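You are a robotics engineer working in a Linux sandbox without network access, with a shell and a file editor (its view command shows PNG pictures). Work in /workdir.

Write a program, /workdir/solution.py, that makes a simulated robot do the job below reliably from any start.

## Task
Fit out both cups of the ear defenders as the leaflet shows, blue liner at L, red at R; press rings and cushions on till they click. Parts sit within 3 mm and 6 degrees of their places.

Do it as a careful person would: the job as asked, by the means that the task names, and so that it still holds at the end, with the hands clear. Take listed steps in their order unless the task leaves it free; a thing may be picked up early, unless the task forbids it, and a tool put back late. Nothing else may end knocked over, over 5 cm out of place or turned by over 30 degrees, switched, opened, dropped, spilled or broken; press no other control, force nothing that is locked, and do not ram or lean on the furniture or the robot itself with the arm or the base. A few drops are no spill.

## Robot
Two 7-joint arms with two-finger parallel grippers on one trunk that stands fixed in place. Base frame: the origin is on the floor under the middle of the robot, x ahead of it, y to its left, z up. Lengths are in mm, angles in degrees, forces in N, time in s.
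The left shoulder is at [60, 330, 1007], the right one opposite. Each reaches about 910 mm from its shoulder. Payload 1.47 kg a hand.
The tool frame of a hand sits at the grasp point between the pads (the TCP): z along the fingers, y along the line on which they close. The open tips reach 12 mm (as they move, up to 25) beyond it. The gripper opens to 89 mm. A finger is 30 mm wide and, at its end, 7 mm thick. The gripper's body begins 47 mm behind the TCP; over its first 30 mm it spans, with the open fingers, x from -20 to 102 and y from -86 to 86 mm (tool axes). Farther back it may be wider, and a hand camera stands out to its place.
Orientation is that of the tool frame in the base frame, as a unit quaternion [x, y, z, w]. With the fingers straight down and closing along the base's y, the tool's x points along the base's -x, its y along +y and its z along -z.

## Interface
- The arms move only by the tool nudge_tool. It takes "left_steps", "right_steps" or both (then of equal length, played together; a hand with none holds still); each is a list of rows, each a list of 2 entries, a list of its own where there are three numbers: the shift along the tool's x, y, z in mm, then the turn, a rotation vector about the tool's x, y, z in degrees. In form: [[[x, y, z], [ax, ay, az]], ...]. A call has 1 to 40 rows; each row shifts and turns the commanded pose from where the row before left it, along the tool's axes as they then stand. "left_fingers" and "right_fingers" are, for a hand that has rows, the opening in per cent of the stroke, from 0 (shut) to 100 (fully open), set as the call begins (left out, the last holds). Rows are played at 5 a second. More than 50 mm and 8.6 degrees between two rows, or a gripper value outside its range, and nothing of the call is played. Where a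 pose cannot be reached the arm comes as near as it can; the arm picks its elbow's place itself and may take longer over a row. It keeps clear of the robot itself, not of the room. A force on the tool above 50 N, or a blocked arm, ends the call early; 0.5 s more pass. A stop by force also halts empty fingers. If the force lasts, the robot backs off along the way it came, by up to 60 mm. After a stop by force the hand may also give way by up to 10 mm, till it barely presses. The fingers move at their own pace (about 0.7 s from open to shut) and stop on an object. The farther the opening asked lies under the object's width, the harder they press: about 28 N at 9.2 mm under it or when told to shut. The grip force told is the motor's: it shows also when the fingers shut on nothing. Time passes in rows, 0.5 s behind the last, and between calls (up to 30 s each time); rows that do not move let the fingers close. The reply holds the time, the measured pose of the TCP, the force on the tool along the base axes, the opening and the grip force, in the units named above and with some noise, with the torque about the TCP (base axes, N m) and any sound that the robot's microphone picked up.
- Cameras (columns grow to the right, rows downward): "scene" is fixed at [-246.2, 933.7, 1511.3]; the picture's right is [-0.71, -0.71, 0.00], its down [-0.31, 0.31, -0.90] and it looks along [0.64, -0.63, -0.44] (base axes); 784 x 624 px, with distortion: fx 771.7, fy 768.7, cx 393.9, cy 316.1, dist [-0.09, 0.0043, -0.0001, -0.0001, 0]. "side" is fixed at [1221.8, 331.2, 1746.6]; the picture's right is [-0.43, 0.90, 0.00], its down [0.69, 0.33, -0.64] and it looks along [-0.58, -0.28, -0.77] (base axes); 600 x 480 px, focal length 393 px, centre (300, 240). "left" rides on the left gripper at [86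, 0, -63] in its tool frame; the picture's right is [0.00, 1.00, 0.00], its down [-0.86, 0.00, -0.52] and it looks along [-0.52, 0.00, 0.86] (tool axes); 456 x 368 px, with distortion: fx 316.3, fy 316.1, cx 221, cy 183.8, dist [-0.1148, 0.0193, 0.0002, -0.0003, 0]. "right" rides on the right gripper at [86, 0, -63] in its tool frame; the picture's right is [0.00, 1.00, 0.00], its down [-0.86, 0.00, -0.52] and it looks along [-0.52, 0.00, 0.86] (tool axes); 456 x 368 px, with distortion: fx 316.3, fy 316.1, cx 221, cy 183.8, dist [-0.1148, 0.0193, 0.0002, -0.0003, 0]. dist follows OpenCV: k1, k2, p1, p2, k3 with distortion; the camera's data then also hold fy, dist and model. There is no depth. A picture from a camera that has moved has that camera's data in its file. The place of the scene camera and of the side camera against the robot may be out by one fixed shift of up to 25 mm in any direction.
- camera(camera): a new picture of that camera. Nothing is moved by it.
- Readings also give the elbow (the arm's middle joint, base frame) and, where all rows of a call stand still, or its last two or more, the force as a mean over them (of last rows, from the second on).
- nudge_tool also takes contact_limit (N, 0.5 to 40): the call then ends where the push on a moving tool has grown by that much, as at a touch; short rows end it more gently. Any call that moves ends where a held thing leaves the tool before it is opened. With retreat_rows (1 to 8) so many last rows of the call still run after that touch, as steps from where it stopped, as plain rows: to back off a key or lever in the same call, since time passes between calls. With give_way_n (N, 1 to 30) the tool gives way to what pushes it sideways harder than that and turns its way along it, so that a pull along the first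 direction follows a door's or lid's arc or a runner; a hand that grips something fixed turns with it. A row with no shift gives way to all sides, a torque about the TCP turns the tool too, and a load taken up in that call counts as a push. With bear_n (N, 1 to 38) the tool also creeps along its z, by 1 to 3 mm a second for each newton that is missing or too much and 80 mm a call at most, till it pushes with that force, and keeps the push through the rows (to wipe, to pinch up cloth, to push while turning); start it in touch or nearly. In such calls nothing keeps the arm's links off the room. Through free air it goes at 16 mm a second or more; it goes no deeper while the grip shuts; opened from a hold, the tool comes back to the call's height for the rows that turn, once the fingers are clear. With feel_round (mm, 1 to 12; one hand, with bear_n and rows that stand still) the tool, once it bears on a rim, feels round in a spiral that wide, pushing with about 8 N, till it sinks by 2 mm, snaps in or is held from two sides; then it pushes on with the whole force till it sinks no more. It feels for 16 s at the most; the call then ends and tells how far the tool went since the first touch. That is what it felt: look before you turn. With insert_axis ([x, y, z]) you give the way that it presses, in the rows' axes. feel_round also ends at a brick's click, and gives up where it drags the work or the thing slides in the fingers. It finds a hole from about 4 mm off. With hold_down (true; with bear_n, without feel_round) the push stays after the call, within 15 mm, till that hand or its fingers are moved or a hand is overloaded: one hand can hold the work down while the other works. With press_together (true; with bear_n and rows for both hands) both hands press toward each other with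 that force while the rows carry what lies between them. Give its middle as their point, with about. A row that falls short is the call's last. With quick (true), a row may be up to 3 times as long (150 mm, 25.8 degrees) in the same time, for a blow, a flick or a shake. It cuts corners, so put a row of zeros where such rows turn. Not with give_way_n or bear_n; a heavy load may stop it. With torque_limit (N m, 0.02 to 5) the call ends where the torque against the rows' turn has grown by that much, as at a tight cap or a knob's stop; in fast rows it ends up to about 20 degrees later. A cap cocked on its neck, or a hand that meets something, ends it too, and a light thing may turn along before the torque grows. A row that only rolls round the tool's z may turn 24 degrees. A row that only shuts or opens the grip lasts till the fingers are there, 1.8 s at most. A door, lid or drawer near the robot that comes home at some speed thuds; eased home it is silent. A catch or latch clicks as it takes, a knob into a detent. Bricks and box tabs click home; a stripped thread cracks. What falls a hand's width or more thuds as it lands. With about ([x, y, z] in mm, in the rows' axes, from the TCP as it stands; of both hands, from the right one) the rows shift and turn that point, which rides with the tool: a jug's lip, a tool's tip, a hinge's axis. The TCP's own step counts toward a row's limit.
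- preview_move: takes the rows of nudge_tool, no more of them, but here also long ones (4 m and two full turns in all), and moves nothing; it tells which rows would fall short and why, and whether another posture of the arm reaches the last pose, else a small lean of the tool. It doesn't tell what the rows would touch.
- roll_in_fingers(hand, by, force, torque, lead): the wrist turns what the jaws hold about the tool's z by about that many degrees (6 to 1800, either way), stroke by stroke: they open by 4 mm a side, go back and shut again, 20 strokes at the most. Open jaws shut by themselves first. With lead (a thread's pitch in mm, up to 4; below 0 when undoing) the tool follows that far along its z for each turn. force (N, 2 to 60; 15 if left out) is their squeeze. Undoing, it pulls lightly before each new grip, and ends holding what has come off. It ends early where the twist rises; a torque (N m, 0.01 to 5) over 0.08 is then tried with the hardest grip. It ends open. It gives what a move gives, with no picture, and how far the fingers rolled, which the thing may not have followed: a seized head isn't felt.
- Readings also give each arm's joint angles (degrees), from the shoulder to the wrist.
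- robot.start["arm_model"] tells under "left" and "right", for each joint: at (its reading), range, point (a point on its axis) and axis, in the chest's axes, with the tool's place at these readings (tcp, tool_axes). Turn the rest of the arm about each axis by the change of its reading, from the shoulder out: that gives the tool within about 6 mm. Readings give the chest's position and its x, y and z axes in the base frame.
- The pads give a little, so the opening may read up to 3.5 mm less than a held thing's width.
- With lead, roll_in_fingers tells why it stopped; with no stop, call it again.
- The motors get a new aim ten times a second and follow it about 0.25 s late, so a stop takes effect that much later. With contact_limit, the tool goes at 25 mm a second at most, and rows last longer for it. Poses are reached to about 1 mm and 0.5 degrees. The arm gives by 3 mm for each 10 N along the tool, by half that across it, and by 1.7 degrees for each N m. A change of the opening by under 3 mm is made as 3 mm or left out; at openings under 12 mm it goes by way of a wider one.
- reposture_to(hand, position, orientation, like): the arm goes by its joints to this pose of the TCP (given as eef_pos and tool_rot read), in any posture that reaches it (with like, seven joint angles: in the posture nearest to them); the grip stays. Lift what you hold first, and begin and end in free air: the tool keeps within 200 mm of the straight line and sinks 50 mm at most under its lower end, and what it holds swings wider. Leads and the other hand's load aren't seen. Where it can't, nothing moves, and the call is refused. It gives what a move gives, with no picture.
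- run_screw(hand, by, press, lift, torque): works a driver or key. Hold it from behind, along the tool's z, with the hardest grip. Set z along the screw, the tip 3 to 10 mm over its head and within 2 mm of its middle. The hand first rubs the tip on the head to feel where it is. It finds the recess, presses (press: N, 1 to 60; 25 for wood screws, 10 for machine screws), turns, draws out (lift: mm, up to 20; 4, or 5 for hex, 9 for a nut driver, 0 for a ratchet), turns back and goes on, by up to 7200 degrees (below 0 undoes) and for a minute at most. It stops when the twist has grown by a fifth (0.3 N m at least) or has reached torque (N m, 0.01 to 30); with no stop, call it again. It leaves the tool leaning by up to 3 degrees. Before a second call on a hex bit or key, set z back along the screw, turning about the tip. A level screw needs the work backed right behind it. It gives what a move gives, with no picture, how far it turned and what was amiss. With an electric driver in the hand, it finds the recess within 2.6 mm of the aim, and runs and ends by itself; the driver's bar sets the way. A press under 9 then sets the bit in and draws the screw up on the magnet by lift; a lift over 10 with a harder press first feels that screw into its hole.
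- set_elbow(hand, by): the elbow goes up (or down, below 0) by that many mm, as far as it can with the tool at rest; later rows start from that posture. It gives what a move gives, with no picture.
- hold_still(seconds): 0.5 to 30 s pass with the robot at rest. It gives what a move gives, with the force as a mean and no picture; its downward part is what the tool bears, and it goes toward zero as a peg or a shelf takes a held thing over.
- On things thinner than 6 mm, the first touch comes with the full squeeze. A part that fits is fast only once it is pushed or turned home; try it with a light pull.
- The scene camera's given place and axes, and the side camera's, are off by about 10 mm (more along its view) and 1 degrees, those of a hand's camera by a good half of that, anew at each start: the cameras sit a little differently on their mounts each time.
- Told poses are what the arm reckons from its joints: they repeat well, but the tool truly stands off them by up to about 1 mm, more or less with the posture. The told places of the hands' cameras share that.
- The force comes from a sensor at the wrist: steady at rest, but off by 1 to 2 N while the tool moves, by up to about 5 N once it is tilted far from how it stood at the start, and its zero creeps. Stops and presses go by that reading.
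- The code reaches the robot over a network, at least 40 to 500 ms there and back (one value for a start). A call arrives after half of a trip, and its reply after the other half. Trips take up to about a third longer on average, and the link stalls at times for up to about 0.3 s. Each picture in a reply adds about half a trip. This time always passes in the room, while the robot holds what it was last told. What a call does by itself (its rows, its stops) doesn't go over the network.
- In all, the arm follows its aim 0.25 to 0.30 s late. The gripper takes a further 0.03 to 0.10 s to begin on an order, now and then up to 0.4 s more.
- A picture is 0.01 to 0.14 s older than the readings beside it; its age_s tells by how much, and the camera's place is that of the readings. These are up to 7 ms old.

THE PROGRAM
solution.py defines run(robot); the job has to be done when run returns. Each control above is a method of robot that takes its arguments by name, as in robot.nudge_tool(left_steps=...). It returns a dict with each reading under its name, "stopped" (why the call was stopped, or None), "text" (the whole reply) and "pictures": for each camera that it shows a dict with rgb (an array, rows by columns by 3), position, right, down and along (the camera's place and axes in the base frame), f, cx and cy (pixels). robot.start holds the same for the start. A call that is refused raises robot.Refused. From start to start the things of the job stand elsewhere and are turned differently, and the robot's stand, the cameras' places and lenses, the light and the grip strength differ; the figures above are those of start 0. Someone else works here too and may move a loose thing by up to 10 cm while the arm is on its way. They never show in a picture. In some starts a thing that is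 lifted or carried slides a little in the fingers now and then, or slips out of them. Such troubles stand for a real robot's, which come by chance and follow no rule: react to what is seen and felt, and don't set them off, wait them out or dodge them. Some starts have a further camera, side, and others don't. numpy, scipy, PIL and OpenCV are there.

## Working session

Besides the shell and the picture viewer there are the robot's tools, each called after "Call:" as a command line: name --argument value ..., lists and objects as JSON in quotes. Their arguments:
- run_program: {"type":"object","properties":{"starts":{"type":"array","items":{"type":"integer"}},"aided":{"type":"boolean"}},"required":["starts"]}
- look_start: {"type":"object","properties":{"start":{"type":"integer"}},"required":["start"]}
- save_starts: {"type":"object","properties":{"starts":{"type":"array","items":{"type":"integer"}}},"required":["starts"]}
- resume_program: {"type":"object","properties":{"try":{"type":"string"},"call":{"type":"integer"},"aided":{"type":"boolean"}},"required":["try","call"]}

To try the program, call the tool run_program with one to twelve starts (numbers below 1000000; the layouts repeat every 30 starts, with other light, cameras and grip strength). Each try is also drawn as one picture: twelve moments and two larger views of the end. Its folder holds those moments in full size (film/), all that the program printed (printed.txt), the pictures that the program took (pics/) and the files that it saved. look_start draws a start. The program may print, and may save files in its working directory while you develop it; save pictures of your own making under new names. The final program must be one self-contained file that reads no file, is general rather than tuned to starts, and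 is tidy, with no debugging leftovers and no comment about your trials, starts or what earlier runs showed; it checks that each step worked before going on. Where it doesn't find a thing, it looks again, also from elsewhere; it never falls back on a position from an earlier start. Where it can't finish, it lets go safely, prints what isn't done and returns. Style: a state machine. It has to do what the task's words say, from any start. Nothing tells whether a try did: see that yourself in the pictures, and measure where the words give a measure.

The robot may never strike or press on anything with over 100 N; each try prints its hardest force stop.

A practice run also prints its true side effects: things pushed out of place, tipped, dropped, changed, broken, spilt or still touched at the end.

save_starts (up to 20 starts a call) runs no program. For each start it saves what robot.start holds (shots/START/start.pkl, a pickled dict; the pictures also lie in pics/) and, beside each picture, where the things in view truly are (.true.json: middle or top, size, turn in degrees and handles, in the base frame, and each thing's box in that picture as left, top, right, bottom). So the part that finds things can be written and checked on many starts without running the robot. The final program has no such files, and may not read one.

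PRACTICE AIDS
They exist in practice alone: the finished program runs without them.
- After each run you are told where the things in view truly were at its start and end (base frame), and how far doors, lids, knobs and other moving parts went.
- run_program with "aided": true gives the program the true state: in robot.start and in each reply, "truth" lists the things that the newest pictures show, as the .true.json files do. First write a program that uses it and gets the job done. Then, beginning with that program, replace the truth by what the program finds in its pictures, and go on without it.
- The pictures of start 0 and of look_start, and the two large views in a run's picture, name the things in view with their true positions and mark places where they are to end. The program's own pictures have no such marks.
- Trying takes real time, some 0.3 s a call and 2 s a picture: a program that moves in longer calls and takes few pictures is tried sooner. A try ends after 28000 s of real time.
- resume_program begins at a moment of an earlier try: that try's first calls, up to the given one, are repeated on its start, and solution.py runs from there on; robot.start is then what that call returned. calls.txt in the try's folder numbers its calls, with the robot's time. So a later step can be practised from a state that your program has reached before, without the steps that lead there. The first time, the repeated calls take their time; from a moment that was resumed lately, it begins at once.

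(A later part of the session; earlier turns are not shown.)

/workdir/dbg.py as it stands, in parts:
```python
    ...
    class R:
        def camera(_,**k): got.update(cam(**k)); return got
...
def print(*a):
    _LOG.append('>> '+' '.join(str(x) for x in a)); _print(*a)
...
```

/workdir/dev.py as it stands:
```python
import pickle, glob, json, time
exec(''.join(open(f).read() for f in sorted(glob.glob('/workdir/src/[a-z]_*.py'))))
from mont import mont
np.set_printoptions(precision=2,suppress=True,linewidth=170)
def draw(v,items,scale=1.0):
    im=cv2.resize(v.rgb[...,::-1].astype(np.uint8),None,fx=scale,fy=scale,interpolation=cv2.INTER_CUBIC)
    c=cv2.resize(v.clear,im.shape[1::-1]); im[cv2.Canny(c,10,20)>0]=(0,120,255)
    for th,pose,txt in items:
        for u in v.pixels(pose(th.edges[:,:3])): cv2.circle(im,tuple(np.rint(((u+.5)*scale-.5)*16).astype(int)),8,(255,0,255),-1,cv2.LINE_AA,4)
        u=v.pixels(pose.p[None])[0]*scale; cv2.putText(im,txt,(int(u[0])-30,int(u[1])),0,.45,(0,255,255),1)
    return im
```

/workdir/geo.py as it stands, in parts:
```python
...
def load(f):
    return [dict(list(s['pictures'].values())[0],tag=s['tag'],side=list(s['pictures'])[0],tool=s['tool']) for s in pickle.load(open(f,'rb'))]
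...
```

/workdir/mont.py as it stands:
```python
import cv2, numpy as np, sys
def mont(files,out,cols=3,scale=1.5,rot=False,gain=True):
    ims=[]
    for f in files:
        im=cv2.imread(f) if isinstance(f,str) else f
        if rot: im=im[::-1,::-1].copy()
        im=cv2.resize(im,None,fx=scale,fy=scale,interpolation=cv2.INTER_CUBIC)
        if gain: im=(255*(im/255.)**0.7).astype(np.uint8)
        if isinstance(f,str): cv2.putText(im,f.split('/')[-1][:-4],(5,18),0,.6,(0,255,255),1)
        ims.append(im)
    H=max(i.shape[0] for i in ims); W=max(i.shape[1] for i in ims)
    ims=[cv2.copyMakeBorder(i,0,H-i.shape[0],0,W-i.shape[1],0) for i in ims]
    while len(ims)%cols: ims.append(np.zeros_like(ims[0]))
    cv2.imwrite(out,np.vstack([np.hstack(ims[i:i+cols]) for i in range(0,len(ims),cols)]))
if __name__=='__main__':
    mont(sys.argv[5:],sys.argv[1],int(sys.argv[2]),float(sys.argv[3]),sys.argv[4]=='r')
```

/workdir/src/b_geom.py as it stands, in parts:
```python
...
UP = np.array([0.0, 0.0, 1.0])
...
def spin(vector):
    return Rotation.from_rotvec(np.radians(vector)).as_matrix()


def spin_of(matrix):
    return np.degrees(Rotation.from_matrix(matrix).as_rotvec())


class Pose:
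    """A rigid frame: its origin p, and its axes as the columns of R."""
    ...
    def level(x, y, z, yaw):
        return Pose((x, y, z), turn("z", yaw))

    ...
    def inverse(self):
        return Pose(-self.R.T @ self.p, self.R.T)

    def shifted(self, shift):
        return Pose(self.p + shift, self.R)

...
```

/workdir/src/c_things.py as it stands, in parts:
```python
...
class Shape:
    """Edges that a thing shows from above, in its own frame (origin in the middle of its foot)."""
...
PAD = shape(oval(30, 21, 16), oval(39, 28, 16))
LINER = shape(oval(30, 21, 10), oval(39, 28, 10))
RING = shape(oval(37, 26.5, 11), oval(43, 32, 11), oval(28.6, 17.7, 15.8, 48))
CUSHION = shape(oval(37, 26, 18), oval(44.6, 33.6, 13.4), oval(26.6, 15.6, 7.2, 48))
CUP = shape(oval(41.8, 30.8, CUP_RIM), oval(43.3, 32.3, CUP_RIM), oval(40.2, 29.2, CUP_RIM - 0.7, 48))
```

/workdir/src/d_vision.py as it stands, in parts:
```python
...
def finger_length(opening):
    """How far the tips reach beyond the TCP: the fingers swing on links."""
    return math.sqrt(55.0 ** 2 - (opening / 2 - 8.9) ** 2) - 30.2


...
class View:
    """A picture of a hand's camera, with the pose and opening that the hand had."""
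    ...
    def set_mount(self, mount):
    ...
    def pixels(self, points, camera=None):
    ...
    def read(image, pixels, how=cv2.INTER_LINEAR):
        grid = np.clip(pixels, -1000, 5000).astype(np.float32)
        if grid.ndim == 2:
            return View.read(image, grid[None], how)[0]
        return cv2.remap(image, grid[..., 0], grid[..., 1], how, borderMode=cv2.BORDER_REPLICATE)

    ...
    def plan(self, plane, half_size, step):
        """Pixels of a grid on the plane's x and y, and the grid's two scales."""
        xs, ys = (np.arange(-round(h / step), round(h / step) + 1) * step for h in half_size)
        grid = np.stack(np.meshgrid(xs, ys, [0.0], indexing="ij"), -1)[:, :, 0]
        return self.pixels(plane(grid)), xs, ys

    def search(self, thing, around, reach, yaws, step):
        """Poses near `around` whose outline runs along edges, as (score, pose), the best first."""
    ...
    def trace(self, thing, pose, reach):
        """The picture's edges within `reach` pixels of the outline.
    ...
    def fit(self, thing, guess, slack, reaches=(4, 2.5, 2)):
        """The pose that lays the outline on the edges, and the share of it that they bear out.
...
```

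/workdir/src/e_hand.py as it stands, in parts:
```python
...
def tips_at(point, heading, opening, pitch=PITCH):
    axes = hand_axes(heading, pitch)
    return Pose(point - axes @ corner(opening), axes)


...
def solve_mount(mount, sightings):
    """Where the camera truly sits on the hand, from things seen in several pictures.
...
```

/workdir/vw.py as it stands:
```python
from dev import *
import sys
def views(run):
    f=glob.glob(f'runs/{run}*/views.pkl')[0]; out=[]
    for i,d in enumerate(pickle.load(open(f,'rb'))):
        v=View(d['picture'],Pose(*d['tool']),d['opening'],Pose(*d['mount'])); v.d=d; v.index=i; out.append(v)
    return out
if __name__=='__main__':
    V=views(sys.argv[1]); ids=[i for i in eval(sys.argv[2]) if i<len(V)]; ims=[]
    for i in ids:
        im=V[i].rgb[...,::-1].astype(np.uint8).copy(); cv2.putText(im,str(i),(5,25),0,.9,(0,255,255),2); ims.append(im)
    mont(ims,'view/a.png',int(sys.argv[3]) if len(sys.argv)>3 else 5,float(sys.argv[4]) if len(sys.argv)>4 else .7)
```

Call:
run_program --starts '[0,12,14,22]' --aided true

```text
start 0: the program ran to its end; ended at 84 s after 55 calls; force stops 0; side effects: none; picture: runs/006_start0/film.png
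truly, at the start (base frame, mm): ear defenders middle [758.0, -75.0, 768.0], turned -82.0 degrees; damper pad middle [773.0, 234.0, 762.0], turned -97.0 degrees; cup liner middle [652.0, 163.0, 759.0], turned -104.0 degrees; damper pad middle [754.0, 142.0, 762.0], turned -104.0 degrees; cup liner middle [671.0, 255.0, 759.0], turned -98.0 degrees; clamp ring middle [751.0, -317.0, 762.0], turned -87.0 degrees; ear cushion middle [645.0, -317.0, 763.0], turned -92.0 degrees; clamp ring middle [751.0, -413.0, 762.0], turned -92.0 degrees; ear cushion middle [645.0, -413.0, 763.0], turned -88.0 degrees
truly, at the end (base frame, mm): ear defenders middle [755.0, -67.0, 768.0], turned -87.0 degrees; damper pad middle [773.0, 234.0, 762.0], turned -97.0 degrees; cup liner middle [652.0, 163.0, 759.0], turned -104.0 degrees; damper pad middle [754.0, 142.0, 762.0], turned -104.0 degrees; cup liner middle [671.0, 255.0, 759.0], turned -98.0 degrees; clamp ring middle [751.0, -317.0, 762.0], turned -87.0 degrees; ear cushion middle [645.0, -317.0, 763.0], turned -92.0 degrees; clamp ring middle [751.0, -413.0, 762.0], turned -92.0 degrees; ear cushion middle [645.0, -413.0, 763.0], turned -88.0 degrees; foam tray middle [712.0, 198.0, 755.0], turned -101.0 degrees; cushion tray middle [698.0, -365.0, 755.0], turned -90.0 degrees; jar lid middle [955.0, -198.0, 859.0], turned -160.0 degrees; knobbed jar middle [955.0, -198.0, 800.0], turned -160.0 degrees; case lid middle [903.0, 192.0, 769.0], turned to -0.0 degrees (shut 0.0, open 170.0); spare case middle [903.0, 192.0, 759.0], turned -96.0 degrees; case lid middle [955.0, 185.0, 769.0], turned to -0.0 degrees (shut 0.0, open 170.0)
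truly, parts that move: case lid turns from 0 (shut) to 170 (open) degrees: -0 at the start, -0 to -0 on the way, -0 at the end; case lid turns from 0 (shut) to 170 (open) degrees: -0 at the start, -0 to -0 on the way, -0 at the end; case lid turns from 0 (shut) to 170 (open) degrees: -0 at the start, -0 to -0 on the way, -0 at the end; case lid turns from 0 (shut) to 170 (open) degrees: -0 at the start, -0 to -0 on the way, -0 at the end
goal [698.   0. 750.] -90 got [755.0, -67.0, 768.0] -87.0

start 12: the program ran to its end; ended at 75 s after 53 calls; force stops 0; side effects: none; picture: runs/006_start12/film.png
truly, at the start (base frame, mm): ear defenders middle [685.0, 100.0, 768.0], turned 160.0 degrees; damper pad middle [717.0, 451.0, 762.0], turned -85.0 degrees; cup liner middle [614.0, 356.0, 759.0], turned -92.0 degrees; damper pad middle [718.0, 357.0, 762.0], turned -92.0 degrees; cup liner middle [613.0, 450.0, 759.0], turned -86.0 degrees; clamp ring middle [698.0, -125.0, 762.0], turned -85.0 degrees; ear cushion middle [592.0, -128.0, 763.0], turned -90.0 degrees; clamp ring middle [702.0, -221.0, 762.0], turned -90.0 degrees; ear cushion middle [596.0, -224.0, 763.0], turned -86.0 degrees; foam tray middle [666.0, 404.0, 755.0], turned -89.0 degrees; case lid middle [853.0, 392.0, 769.0], turned to -0.0 degrees (shut 0.0, open 170.0)
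truly, at the end (base frame, mm): ear defenders middle [696.0, -8.0, 774.0], turned 123.0 degrees; damper pad middle [717.0, 451.0, 762.0], turned -85.0 degrees; cup liner middle [614.0, 356.0, 759.0], turned -92.0 degrees; damper pad middle [718.0, 357.0, 762.0], turned -92.0 degrees; cup liner middle [613.0, 450.0, 759.0], turned -86.0 degrees; clamp ring middle [693.0, -148.0, 762.0], turned -79.0 degrees; ear cushion middle [590.0, -134.0, 763.0], turned -92.0 degrees; clamp ring middle [696.0, -231.0, 762.0], turned -92.0 degrees; ear cushion middle [590.0, -230.0, 763.0], turned -88.0 degrees; cushion tray middle [643.0, -183.0, 755.0], turned -90.0 degrees; jar lid middle [905.0, 2.0, 859.0], turned -160.0 degrees; knobbed jar middle [905.0, 2.0, 800.0], turned -160.0 degrees; leaflet middle [882.0, -270.0, 883.0], turned -90.0 degrees; earplug middle [989.0, -2.0, 775.0], turned -79.0 degrees; case lid middle [996.0, 0.0, 784.0], turned to -0.0 degrees (shut 0.0, open 170.0); case lid middle [994.0, 37.0, 784.0], turned to -0.0 degrees (shut 0.0, open 170.0)
truly, parts that move: case lid turns from 0 (shut) to 170 (open) degrees: -0 at the start, -0 to -0 on the way, -0 at the end; case lid turns from 0 (shut) to 170 (open) degrees: -0 at the start, -0 to -0 on the way, -0 at the end; case lid turns from 0 (shut) to 170 (open) degrees: -0 at the start, -0 to -0 on the way, -0 at the end; case lid turns from 0 (shut) to 170 (open) degrees: -0 at the start, -0 to -0 on the way, -0 at the end; case lid turns from 0 (shut) to 170 (open) degrees: -0 at the start, -0 to -0 on the way, -0 at the end; case lid turns from 0 (shut) to 170 (open) degrees: -0 at the start, -0 to -0 on the way, -0 at the end; case lid turns from 0 (shut) to 170 (open) degrees: -0 at the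 start, -0 to -0 on the way, -0 at the end
goal [687.   1. 750.] -245 got [696.0, -8.0, 774.0] 123.0

start 14: the program ran to its end; ended at 80 s after 54 calls; force stops 0; side effects: none; picture: runs/006_start14/film.png
truly, at the start (base frame, mm): ear defenders middle [709.0, -72.0, 768.0], turned -1.0 degrees; damper pad middle [749.0, 273.0, 762.0], turned -80.0 degrees; cup liner middle [655.0, 169.0, 759.0], turned -87.0 degrees; damper pad middle [758.0, 180.0, 762.0], turned -87.0 degrees; cup liner middle [646.0, 263.0, 759.0], turned -81.0 degrees; clamp ring middle [751.0, -300.0, 762.0], turned -83.0 degrees; ear cushion middle [645.0, -307.0, 763.0], turned -88.0 degrees; clamp ring middle [757.0, -396.0, 762.0], turned -88.0 degrees; ear cushion middle [652.0, -403.0, 763.0], turned -84.0 degrees; cushion tray middle [701.0, -351.0, 755.0], turned -86.0 degrees
truly, at the end (base frame, mm): ear defenders middle [656.0, -13.0, 768.0], turned -53.0 degrees; damper pad middle [750.0, 275.0, 762.0], turned -80.0 degrees; cup liner middle [655.0, 172.0, 759.0], turned -87.0 degrees; damper pad middle [759.0, 182.0, 762.0], turned -88.0 degrees; cup liner middle [646.0, 265.0, 759.0], turned -81.0 degrees; clamp ring middle [751.0, -300.0, 762.0], turned -83.0 degrees; ear cushion middle [645.0, -307.0, 763.0], turned -88.0 degrees; clamp ring middle [757.0, -396.0, 762.0], turned -88.0 degrees; ear cushion middle [652.0, -403.0, 763.0], turned -84.0 degrees; foam tray middle [702.0, 223.0, 755.0], turned -85.0 degrees; case lid middle [903.0, 192.0, 769.0], turned to -0.0 degrees (shut 0.0, open 170.0); spare case middle [903.0, 192.0, 759.0], turned -96.0 degrees; cushion tray middle [701.0, -351.0, 755.0], turned -86.0 degrees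; jar lid middle [955.0, -198.0, 859.0], turned -160.0 degrees; knobbed jar middle [955.0, -198.0, 800.0], turned -160.0 degrees; case lid middle [955.0, 185.0, 769.0], turned to -0.0 degrees (shut 0.0, open 170.0)
truly, parts that move: case lid turns from 0 (shut) to 170 (open) degrees: -0 at the start, -0 to -0 on the way, -0 at the end; case lid turns from 0 (shut) to 170 (open) degrees: -0 at the start, -0 to -0 on the way, -0 at the end; case lid turns from 0 (shut) to 170 (open) degrees: -0 at the start, -0 to -0 on the way, -0 at the end; case lid turns from 0 (shut) to 170 (open) degrees: -0 at the start, -0 to -0 on the way, -0 at the end; case lid turns from 0 (shut) to 170 (open) degrees: -0 at the start, -0 to -0 on the way, -0 at the end
goal [647.  -2. 750.] -46 got [656.0, -13.0, 768.0] -53.0

start 22: the program ran to its end; ended at 68 s after 53 calls; force stops 0; side effects: none; picture: runs/006_start22/film.png
truly, at the start (base frame, mm): ear defenders middle [681.0, 96.0, 768.0], turned -12.0 degrees; damper pad middle [734.0, 404.0, 762.0], turned -86.0 degrees; cup liner middle [629.0, 310.0, 759.0], turned -93.0 degrees; damper pad middle [733.0, 310.0, 762.0], turned -93.0 degrees; cup liner middle [630.0, 404.0, 759.0], turned -87.0 degrees; clamp ring middle [703.0, -134.0, 762.0], turned -86.0 degrees; ear cushion middle [597.0, -135.0, 763.0], turned -91.0 degrees; clamp ring middle [704.0, -230.0, 762.0], turned -91.0 degrees; ear cushion middle [598.0, -231.0, 763.0], turned -87.0 degrees; foam tray middle [681.0, 357.0, 755.0], turned -90.0 degrees; cushion tray middle [650.0, -183.0, 755.0], turned -89.0 degrees; case lid middle [853.0, 342.0, 769.0], turned to -0.0 degrees (shut 0.0, open 170.0); spare case middle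 [853.0, 342.0, 759.0], turned -96.0 degrees; case lid middle [854.0, 422.0, 769.0], turned to -0.0 degrees (shut 0.0, open 170.0); spare case middle [854.0, 422.0, 759.0], turned -83.0 degrees; sorting tray middle [880.0, 380.0, 761.0], turned -88.0 degrees
truly, at the end (base frame, mm): ear defenders middle [730.0, 42.0, 768.0], turned -14.0 degrees; damper pad middle [734.0, 404.0, 762.0], turned -86.0 degrees; cup liner middle [629.0, 310.0, 759.0], turned -93.0 degrees; damper pad middle [733.0, 310.0, 762.0], turned -93.0 degrees; cup liner middle [630.0, 404.0, 759.0], turned -87.0 degrees; clamp ring middle [703.0, -134.0, 762.0], turned -86.0 degrees; ear cushion middle [597.0, -135.0, 763.0], turned -91.0 degrees; clamp ring middle [704.0, -230.0, 762.0], turned -91.0 degrees; ear cushion middle [598.0, -231.0, 763.0], turned -87.0 degrees; cushion tray middle [650.0, -183.0, 755.0], turned -89.0 degrees; jar lid middle [905.0, -48.0, 859.0], turned -160.0 degrees; knobbed jar middle [905.0, -48.0, 800.0], turned -160.0 degrees; foam tray middle [681.0, 357.0, 755.0], turned -90.0 degrees; leaflet middle [882.0, -320.0, 883.0], turned -90.0 degrees; case lid middle [994.0, -13.0, 784.0], turned to -0.0 degrees (shut 0.0, open 170.0); earplug middle [989.0, -52.0, 775.0], turned -79.0 degrees
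truly, parts that move: case lid turns from 0 (shut) to 170 (open) degrees: -0 at the start, -0 to -0 on the way, -0 at the end; case lid turns from 0 (shut) to 170 (open) degrees: -0 at the start, -0 to -0 on the way, -0 at the end; case lid turns from 0 (shut) to 170 (open) degrees: -0 at the start, -0 to -0 on the way, -0 at the end; case lid turns from 0 (shut) to 170 (open) degrees: -0 at the start, -0 to -0 on the way, -0 at the end; case lid turns from 0 (shut) to 170 (open) degrees: -0 at the start, -0 to -0 on the way, -0 at the end
goal [619.  -2. 750.] -57 got [730.0, 42.0, 768.0] -14.0
```

```bash
cd /workdir && for s in 0 12 14 22; do echo == $s; tail -n 17 runs/006_start$s/log.txt | grep -v picture | sed -E "s/ elb \[[^]]*\]//; s/ +/ /g" | cut -c1-230; done; cat > t3.py <<'E'
from vw import *
ims=[]
for s in (0,12,14,22):
    V=views(f'006_start{s}/'[:-1]+'' ) if 0 else [View(d['picture'],Pose(*d['tool']),d['opening'],Pose(*d['mount'])) for d in pickle.load(open(f'runs/006_start{s}/views.pkl','rb'))]
    ims+=[v.rgb[...,::-1].astype(np.uint8) for v in V[-6:]]
mont(ims,'view/a.png',6,.6)
E
python3 t3.py
```

```text
== 0
 60.2 r n12 o=50 tips [ 676.8 -105.4 870.3] yaw -18 open 50.3 g 0.1 F [0.3, 0.0, -0.3] j7 -117 
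 61.9 r n5 o=45 tips [ 692. -125. 831.] yaw -21 open 45.6 g 0.1 F [0.2, 0.3, -0.2] j7 -117 
 68.9 r n30 o=None {'contact_limit': 3} tips [ 691.8 -124.5 771.4] yaw -21 open 45.6 g 0.0 F [0.0, 0.1, -0.1] j7 -105 
 70.2 r n3 o=None tips [ 692.3 -124.7 777. ] yaw -21 open 45.6 g 0.0 F [0.1, 0.1, -0.6] j7 -106 
 71.9 r n3 o=0 tips [ 692.8 -125. 776.3] yaw -21 open 0.0 g 22.8 F [0.2, 0.6, 0.5] j7 -106 
 76.3 r n17 o=None tips [625.7 -41. 775.4] yaw -28 open 0.0 g 22.9 F [0.1, 0.5, -0.4] j7 -90 
 78.5 r n3 o=45 tips [625.4 -40.3 776.5] yaw -29 open 44.9 g 0.2 F [-0.1, 0.6, -0.7] j7 -91 
 79.9 r n4 o=None tips [624. -41.4 826.5] yaw -28 open 44.9 g 0.1 F [0.5, 0.5, -0.2] j7 -95 
 82.0 r n4 o=None tips [624.8 -41.6 836.1] yaw -29 open 44.9 g 0.1 F [-0.3, 0.1, -0.7] j7 -98 
>> goal [698. 0. 750.] -90 got [755.0, -67.0, 768.0] -87.0
 83.7 r n6 o=80 tips [621.3 -39.7 842.9] yaw -29 open 80.1 g 0.1 F [0.0, 0.4, -0.4] j7 -98 
cpu 0
== 12
## 176.87911560567352 left 30 [683.1 188.4 750. ] 9.999999999999995
 53.4 l n6 o=50 tips [640.6 90.2 854.7] yaw 10 open 49.6 g 0.0 F [0.1, 0.3, -0.5] j7 80 
 55.3 l n5 o=45 tips [682.8 188.4 800.2] yaw 10 open 44.8 g 0.0 F [0.2, 0.2, -0.4] j7 76 
 61.7 l n30 o=None {'contact_limit': 3} tips [682.9 188.2 750.4] yaw 10 open 44.8 g 0.0 F [0.2, -0.1, 0.0] j7 84 stopped in row 28 (left hand): the force on the tool changed by as much as was asked; the commanded pose now l 
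 62.9 l n3 o=None tips [683. 188.3 755.5] yaw 10 open 44.8 g 0.0 F [0.2, 0.1, -0.5] j7 83 
 64.6 l n3 o=0 tips [683.9 188.9 753.9] yaw 10 open 10.1 g 28.0 F [0.1, 0.3, -0.5] j7 83 
 69.1 l n18 o=None tips [748.4 64.7 754.1] yaw -35 open 10.1 g 27.8 F [-0.3, 1.4, -0.6] j7 17 
 71.0 l n3 o=45 tips [748. 65.2 755.7] yaw -35 open 45.2 g 0.0 F [0.2, 0.4, -0.6] j7 17 
 72.5 l n4 o=None tips [747.8 65.4 815.9] yaw -35 open 45.2 g 0.1 F [0.0, 0.6, -0.3] j7 15 
>> goal [687. 1. 750.] -245 got [696.0, -8.0, 774.0] 123.0
 74.8 l n7 o=80 tips [636.4 0.2 891. ] yaw -0 open 80.4 g 0.0 F [0.2, 0.2, -0.4] j7 72 
cpu 0
== 14
 54.9 l n10 o=None tips [479.9 330.6 951.5] yaw -0 open 20.5 g 0.0 F [-0.2, 0.4, 0.4] j7 111 
 57.7 r n11 o=50 tips [663.4 -66.7 854.3] yaw -0 open 49.5 g 0.2 F [0.4, -0.5, 0.7] j7 -115 
 59.6 r n5 o=45 tips [ 707.3 -162.9 800.1] yaw -1 open 44.8 g 0.1 F [0.2, -0.1, 0.8] j7 -121 
 65.9 r n30 o=None {'contact_limit': 3} tips [ 706.1 -162.9 750.6] yaw -1 open 44.8 g 0.1 F [0.5, -0.3, 1.2] j7 -116 stopped in row 27 (right hand): the force on the tool changed by as much as was asked; the commanded pose now 
 67.2 r n3 o=None tips [ 706. -162.9 755.5] yaw -1 open 44.8 g 0.2 F [0.3, -0.1, 0.7] j7 -116 
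 68.8 r n3 o=0 tips [ 706.6 -163.1 754. ] yaw -1 open 10.0 g 27.6 F [0.4, -0.1, 0.9] j7 -116 
 74.2 r n22 o=None tips [581.6 -64.6 754. ] yaw -47 open 10.0 g 28.1 F [-0.8, -3.1, 1.4] j7 -65 
 76.1 r n3 o=45 tips [580.3 -63.6 755.4] yaw -46 open 45.2 g 0.1 F [-0.5, -0.5, 0.2] j7 -66 
 77.5 r n4 o=None tips [581.1 -63.8 815.4] yaw -46 open 45.2 g 0.0 F [-0.3, -0.2, 0.4] j7 -70 
>> goal [647. -2. 750.] -46 got [656.0, -13.0, 768.0] -53.0
 80.0 r n8 o=80 tips [601. 0.2 891.4] yaw -0 open 80.0 g 0.0 F [0.1, -0.4, 0.5] j7 -108 
cpu 0
== 22
## 139.70682632017528 left -30 [632.6 22. 750. ] -42.00000000000002
 50.0 l n8 o=50 tips [647.9 128.3 855.4] yaw -42 open 49.6 g 0.1 F [-0.6, -0.2, -1.3] j7 5 
 51.9 l n6 o=45 tips [632.4 21.8 800.2] yaw -42 open 44.8 g 0.0 F [-0.8, -0.1, -1.4] j7 24 
 55.3 l n30 o=None {'contact_limit': 3} tips [632.6 22. 776.9] yaw -42 open 44.8 g 0.4 F [-0.9, 0.0, -1.0] j7 26 stopped in row 14 (left hand): the force on the tool changed by as much as was asked; the commanded pose now l 
 56.5 l n3 o=None tips [632.1 22. 781.7] yaw -42 open 44.8 g 0.1 F [-0.7, -0.2, -1.3] j7 26 
 58.1 l n3 o=0 tips [632.5 21.7 780.8] yaw -42 open 0.0 g 21.6 F [-0.7, -0.3, -1.3] j7 26 
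 61.8 l n15 o=None tips [532.7 -20. 781.8] yaw -87 open 0.0 g 21.7 F [-0.4, -0.4, -1.0] j7 -27 
 63.5 l n3 o=45 tips [532.9 -19.5 782.5] yaw -87 open 44.8 g 0.0 F [-0.6, -0.5, -1.0] j7 -28 
 64.9 l n4 o=None tips [532. -19.4 842.7] yaw -87 open 44.8 g 0.1 F [-0.4, -0.6, -1.1] j7 -29 
>> goal [619. -2. 750.] -57 got [730.0, 42.0, 768.0] -14.0
 68.1 l n13 o=80 tips [573.7 -0.5 891.2] yaw 0 open 79.7 g 0.1 F [-1.0, 0.1, -1.2] j7 77 
cpu 0
```

View /workdir/view/a.png

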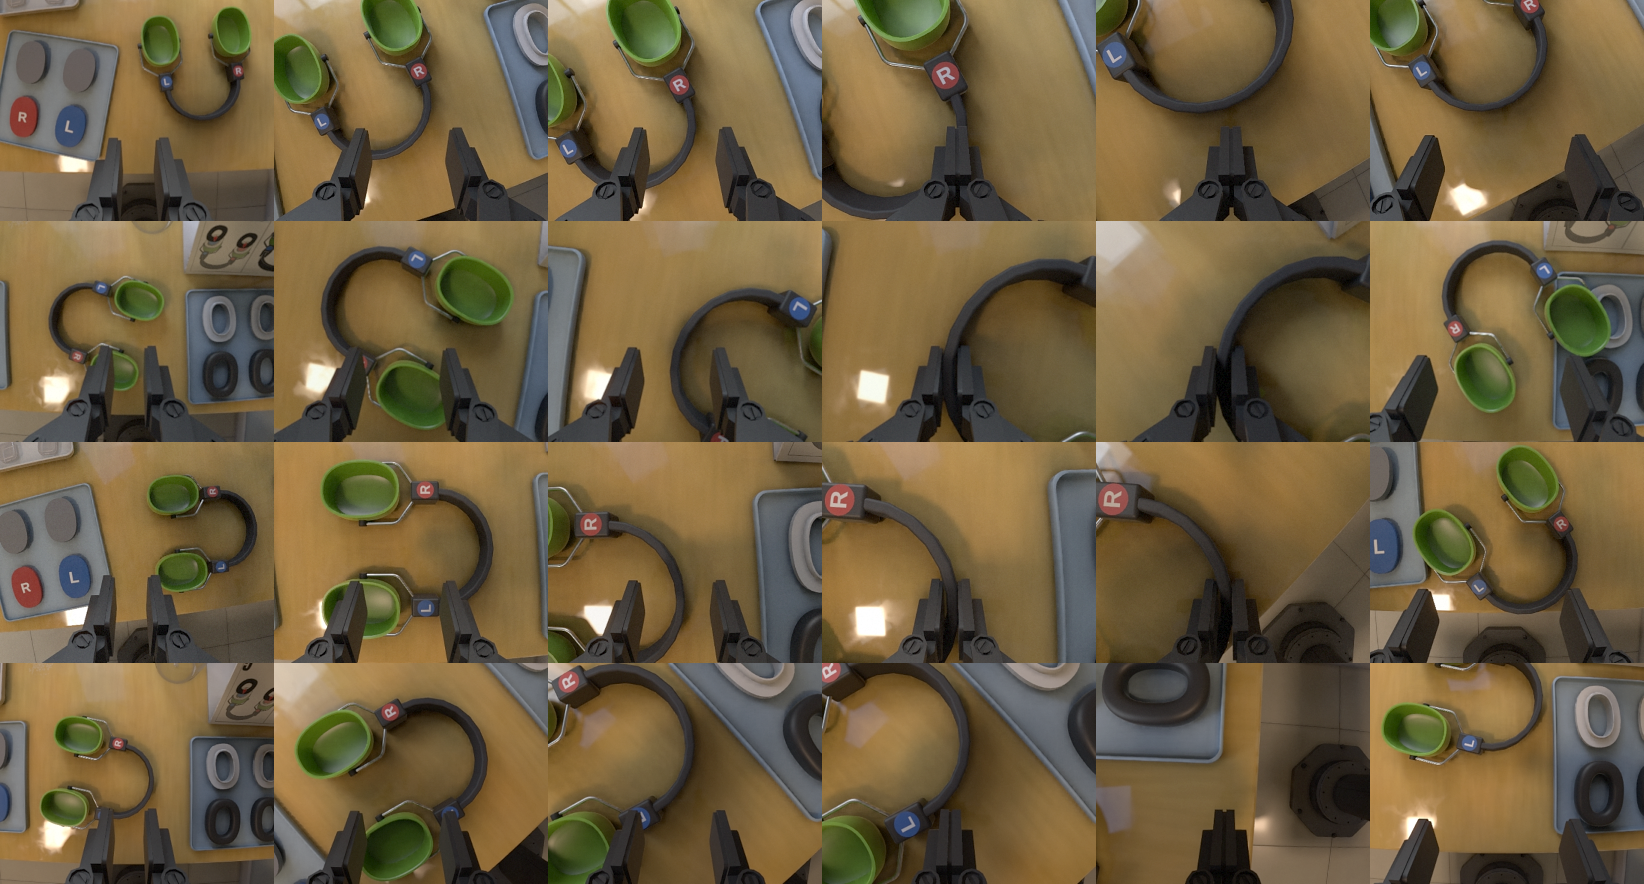

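```bash
cd /workdir && head -n 46 runs/006_start0/log.txt | grep -v picture | sed -E "s/ +/ /g; s/ g [0-9.]+ F \[[^]]*\]//; s/o=None//" | cut -c1-200; tail -n 12 runs/006_start0/calls.txt | cut -c1-400; python3 -c "
import pickle
d=pickle.load(open('shots/0/start.pkl','rb'))
for s in ('left','right'): print(d['arm_model'][s]['range'], d['arm_model'][s]['at'])"
```

```text
 5.9 l n26  tips [ 472.4 330.5 1002.4] yaw 0 open 88.7 elb [ -50 333 1284] j7 0 
 11.8 r n26  tips [ 472.9 -329.3 1002.4] yaw 0 open 88.7 elb [ -46 -382 1280] j7 13 
 13.7 r n6  tips [ 620.9 -271. 1015.1] yaw -0 open 88.7 elb [ 103 -328 1301] j7 12 
 17.0 r n10  tips [ 693. -372.5 900. ] yaw 60 open 88.7 elb [ 259 -328 1228] j7 -80 
## True
 19.0 r n5  tips [ 665.6 -397.4 824.7] yaw 45 open 88.7 elb [ 242 -351 1241] j7 -94 
## True
 21.6 r n8  tips [ 632.6 -365.1 828.8] yaw 0 open 88.7 elb [ 212 -306 1262] j7 -139 
## True
 23.7 r n4  tips [ 616.3 -365.1 809.1] yaw 0 open 88.7 elb [ 247 -420 1221] j7 -127 
## True
 26.3 r n8  tips [ 665.3 -332.1 824. ] yaw -45 open 88.7 elb [ 325 -330 1143] j7 -89 
## True
 28.0 r n5  tips [ 678. -345.5 860.3] yaw -53 open 88.7 elb [ 351 -296 1057] j7 -111 
## False
 30.8 r n11 o=20 tips [649.2 -81.4 963.7] yaw -7 open 19.6 elb [ 302 -196 1117] j7 -130 
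 34.2 r n10  tips [ 479.1 -328.3 951. ] yaw -0 open 19.6 elb [ 99 -444 1279] j7 -131 
 36.3 l n7  tips [ 620.9 270.7 1013.6] yaw -0 open 88.7 elb [ 104 324 1301] j7 11 
 39.6 l n10  tips [708.2 191.8 900.9] yaw 60 open 88.7 elb [ 278 271 1201] j7 83 
## True
 41.6 l n5  tips [678.9 166.7 824. ] yaw 45 open 88.7 elb [ 252 247 1219] j7 93 
## True
 44.2 l n8  tips [648.2 198.8 830. ] yaw -0 open 88.7 elb [ 220 284 1254] j7 130 
## True
 46.3 l n4  tips [631. 199.7 809.4] yaw -0 open 88.7 elb [ 223 313 1256] j7 57 
## True
 48.9 l n8  tips [681. 231.2 824. ] yaw -45 open 88.7 elb [ 255 460 1191] j7 -22 
## True
 50.9 l n5  tips [708.8 205.2 901.1] yaw -60 open 88.7 elb [ 290 405 1181] j7 -34 
## True
 53.9 l n10 o=20 tips [647. 41.2 983.7] yaw -0 open 19.6 elb [ 207 308 1265] j7 54 
44 68.9 s nudge_tool
45 70.2 s nudge_tool
46 71.9 s nudge_tool
47 72.1 s camera
48 76.3 s nudge_tool
49 76.5 s camera
50 78.5 s nudge_tool
51 79.9 s nudge_tool
52 82.0 s nudge_tool
53 82.1 s camera
54 83.7 s nudge_tool
55 83.8 s camera
[[-175.0, 175.0], [-116.0, 118.0], [-175.0, 175.0], [-3.0, 181.0], [-175.0, 175.0], [-95.0, 178.0], [-175.0, 175.0]] [-47.5, -15.4, 9.31, 114.05, 2.54, 81.08, 141.09]
[[-175.0, 175.0], [-116.0, 118.0], [-175.0, 175.0], [-3.0, 181.0], [-175.0, 175.0], [-95.0, 178.0], [-175.0, 175.0]] [75.4, -41.32, -40.42, 118.52, -25.54, 94.68, -139.39]
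```

```bash
cd /workdir && cat > kin.py <<'E'
from dev import *
d=pickle.load(open('shots/0/start.pkl','rb'))
class Kin:
    def __init__(s,side):
        m=d['arm_model'][side]; s.P=np.array(m['point'])+d['chest position']; s.A=np.array(m['axis']); s.q0=np.array(m['at']); s.rng=np.array(m['range'])
        s.T=Pose(np.array(m['tcp'])+d['chest position'],np.array(m['tool_axes']).T)
    def fk(s,q,all=False):
        T=Pose(); pts=[]
        for p,a,dq in zip(s.P,s.A,q-s.q0):
            pts.append(T(p)); R=spin(a*dq); T=T@Pose(p-R@p,R)
        return (T@s.T,pts) if all else T@s.T
    def ik(s,goal,like,w=np.array([.02,.02,.05,.02,.03,.01,.005])):
        f=lambda q:(lambda T:np.r_[T.p-goal.p,spin_of(T.R.T@goal.R)*5,(q-like)*w])(s.fk(q))
        r=least_squares(f,like,bounds=(s.rng[:,0],s.rng[:,1]),max_nfev=40); return r.x,np.linalg.norm(r.fun[:6])
if __name__=='__main__':
    k=Kin('left'); print(k.P,k.fk(np.zeros(7)).p)
    like=np.array([0,0,0,90,0,40,0.])
    for pitch in (15,30):
      for z in (760,860):
        print('pitch',pitch,'z',z)
        for y in (330,200,66,-66):
            print(y,end=' ')
            for x in (560,620,680,740):
                q,e=k.ik(tips_at(np.array([x,y,z]),0,50,pitch),like); print(np.rint(q).astype(int),round(e),end=' | ')
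            print()
E
python3 kin.py; grep -o "j7 [-0-9]*" runs/005_start6/log.txt | awk '{print $2}' | uniq | tr '\n' ' ' | cut -c1-1200
```

```text
[[  60.   330.1 1006.9]
 [  60.   330.1 1006.9]
 [   7.4  272.7 1289.4]
 [  47.4  303.8 1303.1]
 [ 322.2  521.2 1327. ]
 [ 322.2  521.2 1327. ]
 [ 381.5  568.9 1230.2]] [ -40.96  330.03 1889.15]
pitch 15 z 760
330 [  0  18   0 134   0  13   0] 0 | [  0  26   0 120   0  19   0] 0 | [  0  35   0 105   0  25   0] 0 | [ 0 45  0 87  0 33  0] 0 | 
200 [ 16  20  -2 129 -12  16  25] 0 | [ 14  29  -1 116  -8  21  21] 0 | [ 13  37  -1 101  -6  27  17] 0 | [12 48 -1 82 -4 36 15] 0 | 
66 [ 30  28  -1 117 -17  23  43] 0 | [ 27  36  -1 103 -13  28  37] 0 | [ 25  45  -1  87 -10  35  31] 0 | [23 57 -1 66 -7 44 27] 0 | 
-66 [ 41  39  -1  96 -16  34  53] 0 | [ 38  48  -1  81 -13  40  46] 0 | [ 35  60  -1  60 -10  49  40] 0 | [33 80 -7 23 -2 63 33] 13 | 
pitch 15 z 860
330 [  0   5   0 131   0  29   0] 0 | [  0  15   0 117   0  33   0] 0 | [  0  25   0 102   0  38   0] 0 | [ 0 37  0 84  0 45  0] 0 | 
200 [ 14   8   1 127  -8  31  21] 0 | [ 13  18   1 113  -7  35  19] 0 | [12 28  0 98 -5 40 16] 0 | [11 39  0 79 -4 47 14] 0 | 
66 [ 27  17   2 114 -13  37  39] 0 | [ 26  26   1 101 -11  41  34] 0 | [24 36  0 84 -9 46 30] 0 | [23 50  0 61 -7 55 26] 0 | 
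-66 [ 39  30   1  93 -14  46  50] 0 | [ 37  40   0  78 -12  51  44] 0 | [35 53 -1 55 -9 60 38] 0 | [33 72 -7 23 -1 70 32] 19 | 
pitch 30 z 760
330 [  0  18   0 145   0 -13   0] 0 | [  0  25   0 133   0  -8   0] 0 | [  0  32   0 119   0  -1   0] 0 | [  0  40   0 104   0   6   0] 0 | 
200 [ 12  20  -5 130 -88   3  96] 0 | [ 34  28 -20 129  -2  -4  21] 0 | [ 23  35 -12 115 -11   2  26] 0 | [ 17  43  -7 100 -11   9  23] 0 | 
66 [ 36  26 -11 123 -61  10  87] 0 | [ 36  33 -12 114 -43  10  68] 0 | [ 34  41 -12 102 -26  12  51] 0 | [ 28  49  -8  86 -19  18  42] 0 | 
-66 [ 48  36  -9 106 -44  21  81] 0 | [ 45  43  -9  94 -34  23  69] 0 | [ 41  52  -8  80 -26  27  58] 0 | [ 36  63  -6  59 -20  34  49] 0 | 
pitch 30 z 860
330 [  0   0   0 145   0   5   0] 0 | [  0  10   0 132   0   8   0] 0 | [  0  19   0 119   0  12   0] 0 | [  0  29   0 104   0  17   0] 0 | 
200 [ 13   3   0 139 -36  11  47] 0 | [ 15  13  -3 127 -27  12  37] 0 | [ 15  22  -4 114 -18  15  28] 0 | [ 14  31  -3  99 -12  20  22] 0 | 
66 [ 30  12  -1 125 -42  21  65] 0 | [ 30  20  -3 114 -34  22  56] 0 | [ 28  29  -4 101 -25  24  46] 0 | [ 26  39  -4  86 -19  29  38] 0 | 
-66 [ 44  25  -2 105 -37  32  71] 0 | [ 42  33  -4  94 -31  33  62] 0 | [ 39  42  -4  79 -25  37  53] 0 | [ 36  55  -4  58 -19  44  45] 0 | 
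9 14 1 33 72 -53 -46 -118 34 9 -60 67 131 39 -102 -114 -113 -114 -111 -112 -120 -76 -85 -86 -85 -87 -100 -115 -110 -109 -114 -101 -104 -114 -113 -109 -112 -122 -77 -91 -90 -88 -90 -107 -131 -133 -131 -121 -126 -107 -77 -84 -73 -79 -76 -105 -79 -73 -74 -73 -71 -74 -103 -116 -112 -111 -116 -104 -79 -78 -79 -67 -68 -69 -116 -83 -110 -107 -109 -105 -124 -116 -121 -104 -115 6 2 3 2 3 5 54 46 45 46 48 44 45 48 6 4 3 4 3 4 56 42 43 42 48 43 49 46 44 46 45 44 70 62 63 62 56 51 50 51 52 51 56 35 38 37 29 101 92 94 95 93 76 69 70 72 71 72 74 70 76 22 
```

```bash
cd /workdir && cat > vw.py <<'E'
from dev import *
import sys
def views(run):
    f=(glob.glob(f'runs/{run}/views.pkl') or glob.glob(f'runs/{run}*/views.pkl'))[0]; out=[]
    for i,d in enumerate(pickle.load(open(f,'rb'))):
        v=View(d['picture'],Pose(*d['tool']),d['opening'],Pose(*d['mount'])); v.d=d; v.index=i; out.append(v)
    return out
if __name__=='__main__':
    V=views(sys.argv[1]); ids=[i for i in eval(sys.argv[2]) if i<len(V)]; ims=[]
    for i in ids:
        im=V[i].rgb[...,::-1].astype(np.uint8).copy(); cv2.putText(im,str(i),(5,25),0,.9,(0,255,255),2); ims.append(im)
    mont(ims,'view/a.png',int(sys.argv[3]) if len(sys.argv)>3 else 5,float(sys.argv[4]) if len(sys.argv)>4 else .7)
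E
cat > t4.py <<'E'
from vw import *
SH={'damper pad':PAD,'cup liner':LINER,'clamp ring':RING,'ear cushion':CUSHION}
for s in (0,12,14,22):
    V=views(f'006_start{s}')
    for vs,names in ((V[0:7],('clamp ring','ear cushion')),(V[8:15],('damper pad','cup liner'))):
        things=[(SH[t['name']],Pose.level(*t['centre'][:2],754,t['yaw']+90)) for t in vs[0].d['truth'] if t['name'] in names]
        told=Pose(*vs[0].d['told']); m=told; t0=time.time()
        for it in range(3):
            S=[]; qs=[]
            for v in vs:
                v.set_mount(m)
                for n,(th,g) in enumerate(things):
                    best=(0,None)
                    for dz in ((-12,-6,0,6,12) if it==0 else (0,)):
                        f=v.search(th,g.shifted(UP*dz),(18,18) if it==0 else (5,5),np.arange(-6,7,3),1.0)
                        if f and f[0][0]>best[0]: best=f[0]
                    if best[1] is None: qs.append(0); continue
                    p,q=v.fit(th,best[1],(3,3,4,0,0,5) if it==0 else (2,2,1,0,0,3)); qs.append(round(q*9))
                    if q>.6: S.append((v,n,Pose((*p.p[:2],754),p.R),v.trace(th,p,2)))
            m,q=solve_mount(m,S); d=told.inverse()@m
            print(s,vs[0].d['side'],d.p,spin_of(d.R),round(q,2),len(S),''.join(map(str,qs)),round(time.time()-t0))
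        pickle.dump((m.p,m.R),open(f'runs/006_start{s}/mount_{vs[0].d["side"]}.pkl','wb'))
E
python3 t4.py
```

```text
0 right [-0.89  6.28 -6.3 ] [ 0.05 -0.08  0.58] 1.0 28 8997989797989898989898989798 3
0 right [-0.9   6.31 -6.31] [ 0.05 -0.08  0.6 ] 1.0 28 8997989798989898999898989798 4
0 right [-0.91  6.32 -6.3 ] [ 0.06 -0.08  0.61] 1.0 28 8997989798989898989898989798 5
0 left [-2.4  -3.33  2.72] [-1.01 -0.57  0.3 ] 0.93 28 8989879998899999899998999968 3
0 left [-2.36 -3.33  2.72] [-1.   -0.58  0.35] 0.93 28 8999989998999999899999999999 4
0 left [-2.33 -3.31  2.72] [-1.   -0.59  0.35] 0.93 28 8999989998999999898999999999 5
12 right [-0.26  2.39 -0.52] [-0.22  0.45  0.2 ] 0.96 28 9899989695989897999898989798 3
12 right [-0.22  2.34 -0.56] [-0.23  0.45  0.22] 1.0 28 9899989697989897989898989798 4
12 right [-0.21  2.33 -0.57] [-0.23  0.45  0.22] 1.0 28 9899989697989897989898989798 5
12 left [ 3.84  4.01 -7.28] [-0.73 -0.65  0.58] 0.89 28 9999989999899889988999998969 3
12 left [ 3.78  4.03 -7.34] [-0.72 -0.65  0.6 ] 1.0 28 9999999999899989988999998989 4
12 left [ 3.77  4.04 -7.35] [-0.72 -0.64  0.59] 1.0 28 9999999999899989998999998989 5
14 right [ 3.05 -0.56 -5.97] [-0.09 -0.23  0.67] 1.0 28 9997989698979898989898989798 3
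14 right [ 3.07 -0.55 -5.99] [-0.09 -0.24  0.7 ] 1.0 28 9997989698989997989898989898 4
14 right [ 3.07 -0.56 -5.99] [-0.09 -0.24  0.69] 1.0 28 9997989698989998989898989798 5
14 left [ 0.1   1.52 -7.6 ] [ 0.3   0.45 -0.47] 1.0 28 9989997989999999999999899999 2
14 left [ 0.08  1.51 -7.63] [ 0.29  0.46 -0.55] 1.0 28 9999987999999899998999899999 4
14 left [ 0.07  1.51 -7.61] [ 0.29  0.46 -0.56] 1.0 28 9999987999999899999999899999 5
22 right [ 6.07 -1.79  3.92] [-0.77  0.4  -0.23] 1.0 28 9898879696979897979896979798 3
22 right [ 6.1  -1.81  3.91] [-0.77  0.4  -0.23] 1.0 28 8898879697979898979896979798 4
22 right [ 6.1  -1.81  3.91] [-0.77  0.4  -0.22] 1.0 28 8898879697979898979896979798 5
22 left [ 2.7  -7.42 -6.23] [-0.53  0.15  0.65] 1.0 28 9999899999999999999999999998 2
22 left [ 2.73 -7.52 -6.27] [-0.56  0.15  0.72] 1.0 28 9999989999999989999999999999 4
22 left [ 2.76 -7.53 -6.28] [-0.56  0.14  0.72] 1.0 28 9999989999999989988999999999 5
```

```bash
cd /workdir && cat > t5.py <<'E'
from vw import *
SH={'damper pad':PAD,'cup liner':LINER,'clamp ring':RING,'ear cushion':CUSHION}
ims=[]
for s in (0,12,14,22):
    V=views(f'006_start{s}')
    for vs,names,lane in ((V[0:7],('clamp ring','ear cushion'),V[7]),(V[8:15],('damper pad','cup liner'),V[15])):
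        m=Pose(*pickle.load(open(f'runs/006_start{s}/mount_{vs[0].d["side"]}.pkl','rb'))); told=Pose(*vs[0].d['told'])
        things=[(SH[t['name']],Pose.level(*t['centre'][:2],754,t['yaw']+90)) for t in vs[0].d['truth'] if t['name'] in names]
        S=[]
        for v in vs:
            v.set_mount(m)
            for n,(th,g) in enumerate(things):
                p,q=v.fit(th,g,(2,2,1,0,0,3))
                if q>.6: S.append((v,n,Pose((*p.p[:2],754),p.R),v.trace(th,p,2)))
        out=[]
        for sub in ((0,2,4,5),(0,1,4,6),(0,2,5),(0,1,6)):
            m2,q=solve_mount(told,[x for x in S if x[0].index%8 in sub]); tip=np.array([0,0,15.])
            out.append((m2@m.inverse())(tip)-tip)
        print(s,*[o.round(1) for o in out])
        lane.set_mount(m); k=4; im=cv2.resize(lane.rgb[...,::-1].astype(np.uint8),None,fx=k,fy=k,interpolation=cv2.INTER_CUBIC)
        L=finger_length(lane.opening); o=lane.opening/2
        for sd in (-1,1):
            for pts in ([(15,o,L-25),(15,o,L),(15,o+7,L),(15,o+7,L-25)],[(15,o,L),(-15,o,L),(-15,o,L-25)]):
                u=lane.pixels(lane.tool(np.array(pts)*[1,sd,1])); cv2.polylines(im,[np.rint((u+.5)*k-.5).astype(np.int32)],False,(0,255,0),1)
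        c=(lane.pixels(lane.tool([[0,0,L]]))[0]*k).astype(int)
        ims.append(cv2.getRectSubPix(im,(480,380),(float(c[0]),float(c[1]+30))))
mont(ims,'view/a.png',4,.8)
E
python3 t5.py
```

```text
0 [0.2 0.4 0.1] [ 0.  -0.4 -0.2] [-0.1  0.4  0.2] [-0.4 -0.4 -0.3]
0 [-0.1  0.1 -0. ] [-0.1  0.1 -0.6] [-0.1  0.   0.3] [-0.3 -0.2  0.3]
12 [0.1 0.1 0.1] [-0.  -0.2 -0.2] [-0.1  0.1  0.2] [-0.4 -0.3 -0.2]
12 [-0.1 -0.2 -0. ] [ 0.1 -0.1  0.1] [-0.1 -0.1  0.1] [-0.2 -0.1  0.6]
14 [0.3 0.2 0.2] [-0.3 -0.2 -0.2] [0.1 0.2 0.2] [-0.6 -0.4 -0.2]
14 [-0.2  0.1 -0. ] [ 0.1 -0.1 -0.5] [-0.3  0.1  0.3] [ 0.2 -0.3  0.2]
22 [ 0.2 -0.3  0.1] [-0.1  0.1 -0.1] [-0.1 -0.2  0.2] [-0.5 -0.  -0.3]
22 [-0.3 -0.1  0. ] [-0.1 -0.1 -0.4] [-0.4  0.   0.3] [-0.4  0.1  0.2]
```

View /workdir/view/a.png

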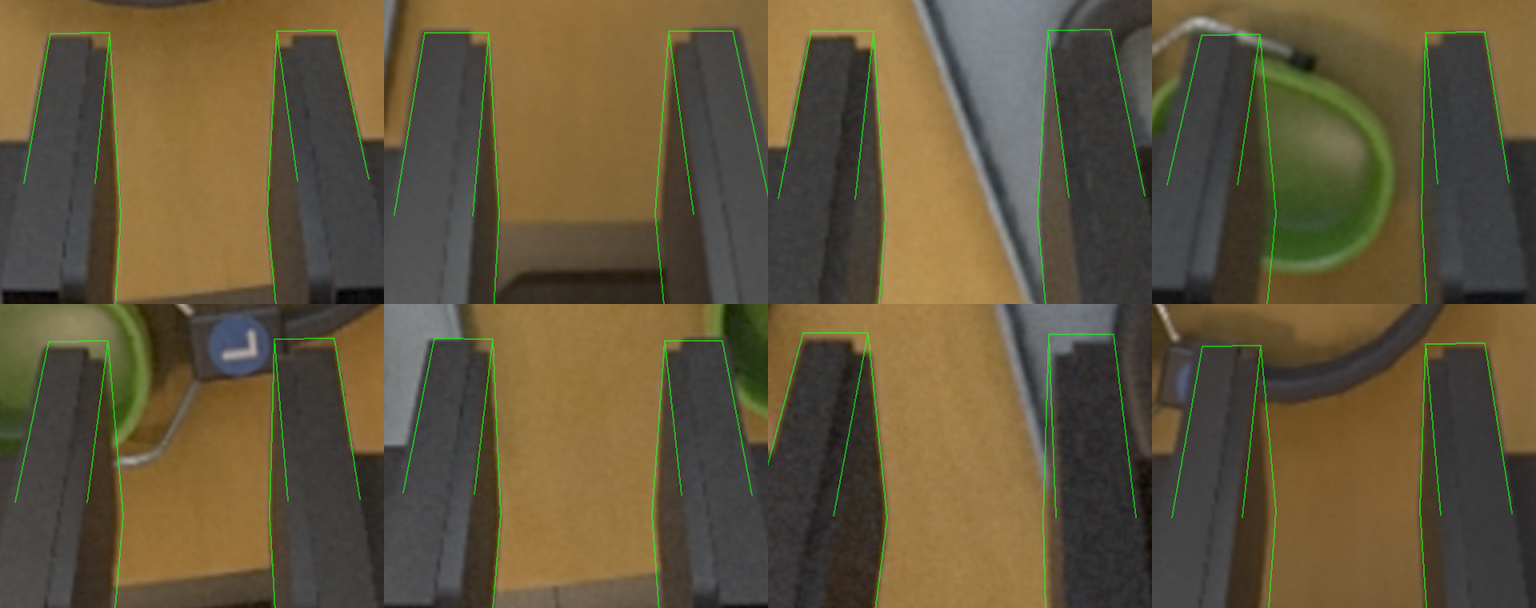

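```bash
cd /workdir && cat >> vw.py <<'E'
def calviews(s,run='006'):
    V=views(f'{run}_start{s}')
    for v in V: v.set_mount(Pose(*pickle.load(open(f'runs/{run}_start{s}/mount_{v.d["side"]}.pkl','rb'))))
    return V
def top(v,F,z,half=(130,120),step=.35,grid=20):
    pix,xs,ys=v.plan(F@Pose((0,0,z)),half,step); im=v.read(v.rgb,pix,cv2.INTER_CUBIC)[::-1,::-1,::-1].clip(0,255).astype(np.uint8).copy()
    to=lambda x,y:(int(round((ys[-1]-y)/step)),int(round((xs[-1]-x)/step)))
    if grid:
      for x in range(-200,201,grid):
        for y in range(-200,201,grid): cv2.circle(im,to(x,y),1,(255,255,0) if x and y else (0,0,255),-1)
    return im,to
E
cat > t5.py <<'E'
from vw import *
ims=[]
for s,i in ((14,16),(0,16),(12,21)):
    v=calviews(s)[i]; D=[t for t in v.d['truth'] if t['name']=='ear defenders'][0]
    F=Pose.level(*D['centre'][:2],750,D['yaw']+90)@Pose((53,0,0))
    two=Shape(np.vstack([CUP.edges+[0,k*66,0,0,0] for k in(1,-1)]),CUP.face,36)
    F,q=v.fit(two,F,(2,2,0,0,0,2)); print(q,F.p,F.yaw,F.inverse()(v.camera.p))
    if s==12: v=calviews(s)[15]; F=Pose.level(685,100,750,250)@Pose((53,0,0)); F,q=v.fit(two,F,(2,2,0,0,0,2)); print(q,F.inverse()(v.camera.p))
    im,to=top(v,F@Pose((-80,0,0)),26,(85,100),.25); ims.append(im)
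mont(ims[:2],'view/a.png',2,1)
E
python3 t5.py
```

```text
0.8333333333333334 [708.74 -18.47 750.  ] 88.94064970985093 [-51.75   0.05 235.56]
0.9503105590062112 [811.24 -67.88 750.  ] 8.213446369251447 [-103.37  -34.15  251.9 ]Traceback (most recent call last):
  File "/workdir/t5.py", line 4, in <module>
    v=calviews(s)[i]; D=[t for t in v.d['truth'] if t['name']=='ear defenders'][0]
      ~~~~~~~~~~~^^^
IndexError: list index out of range
```

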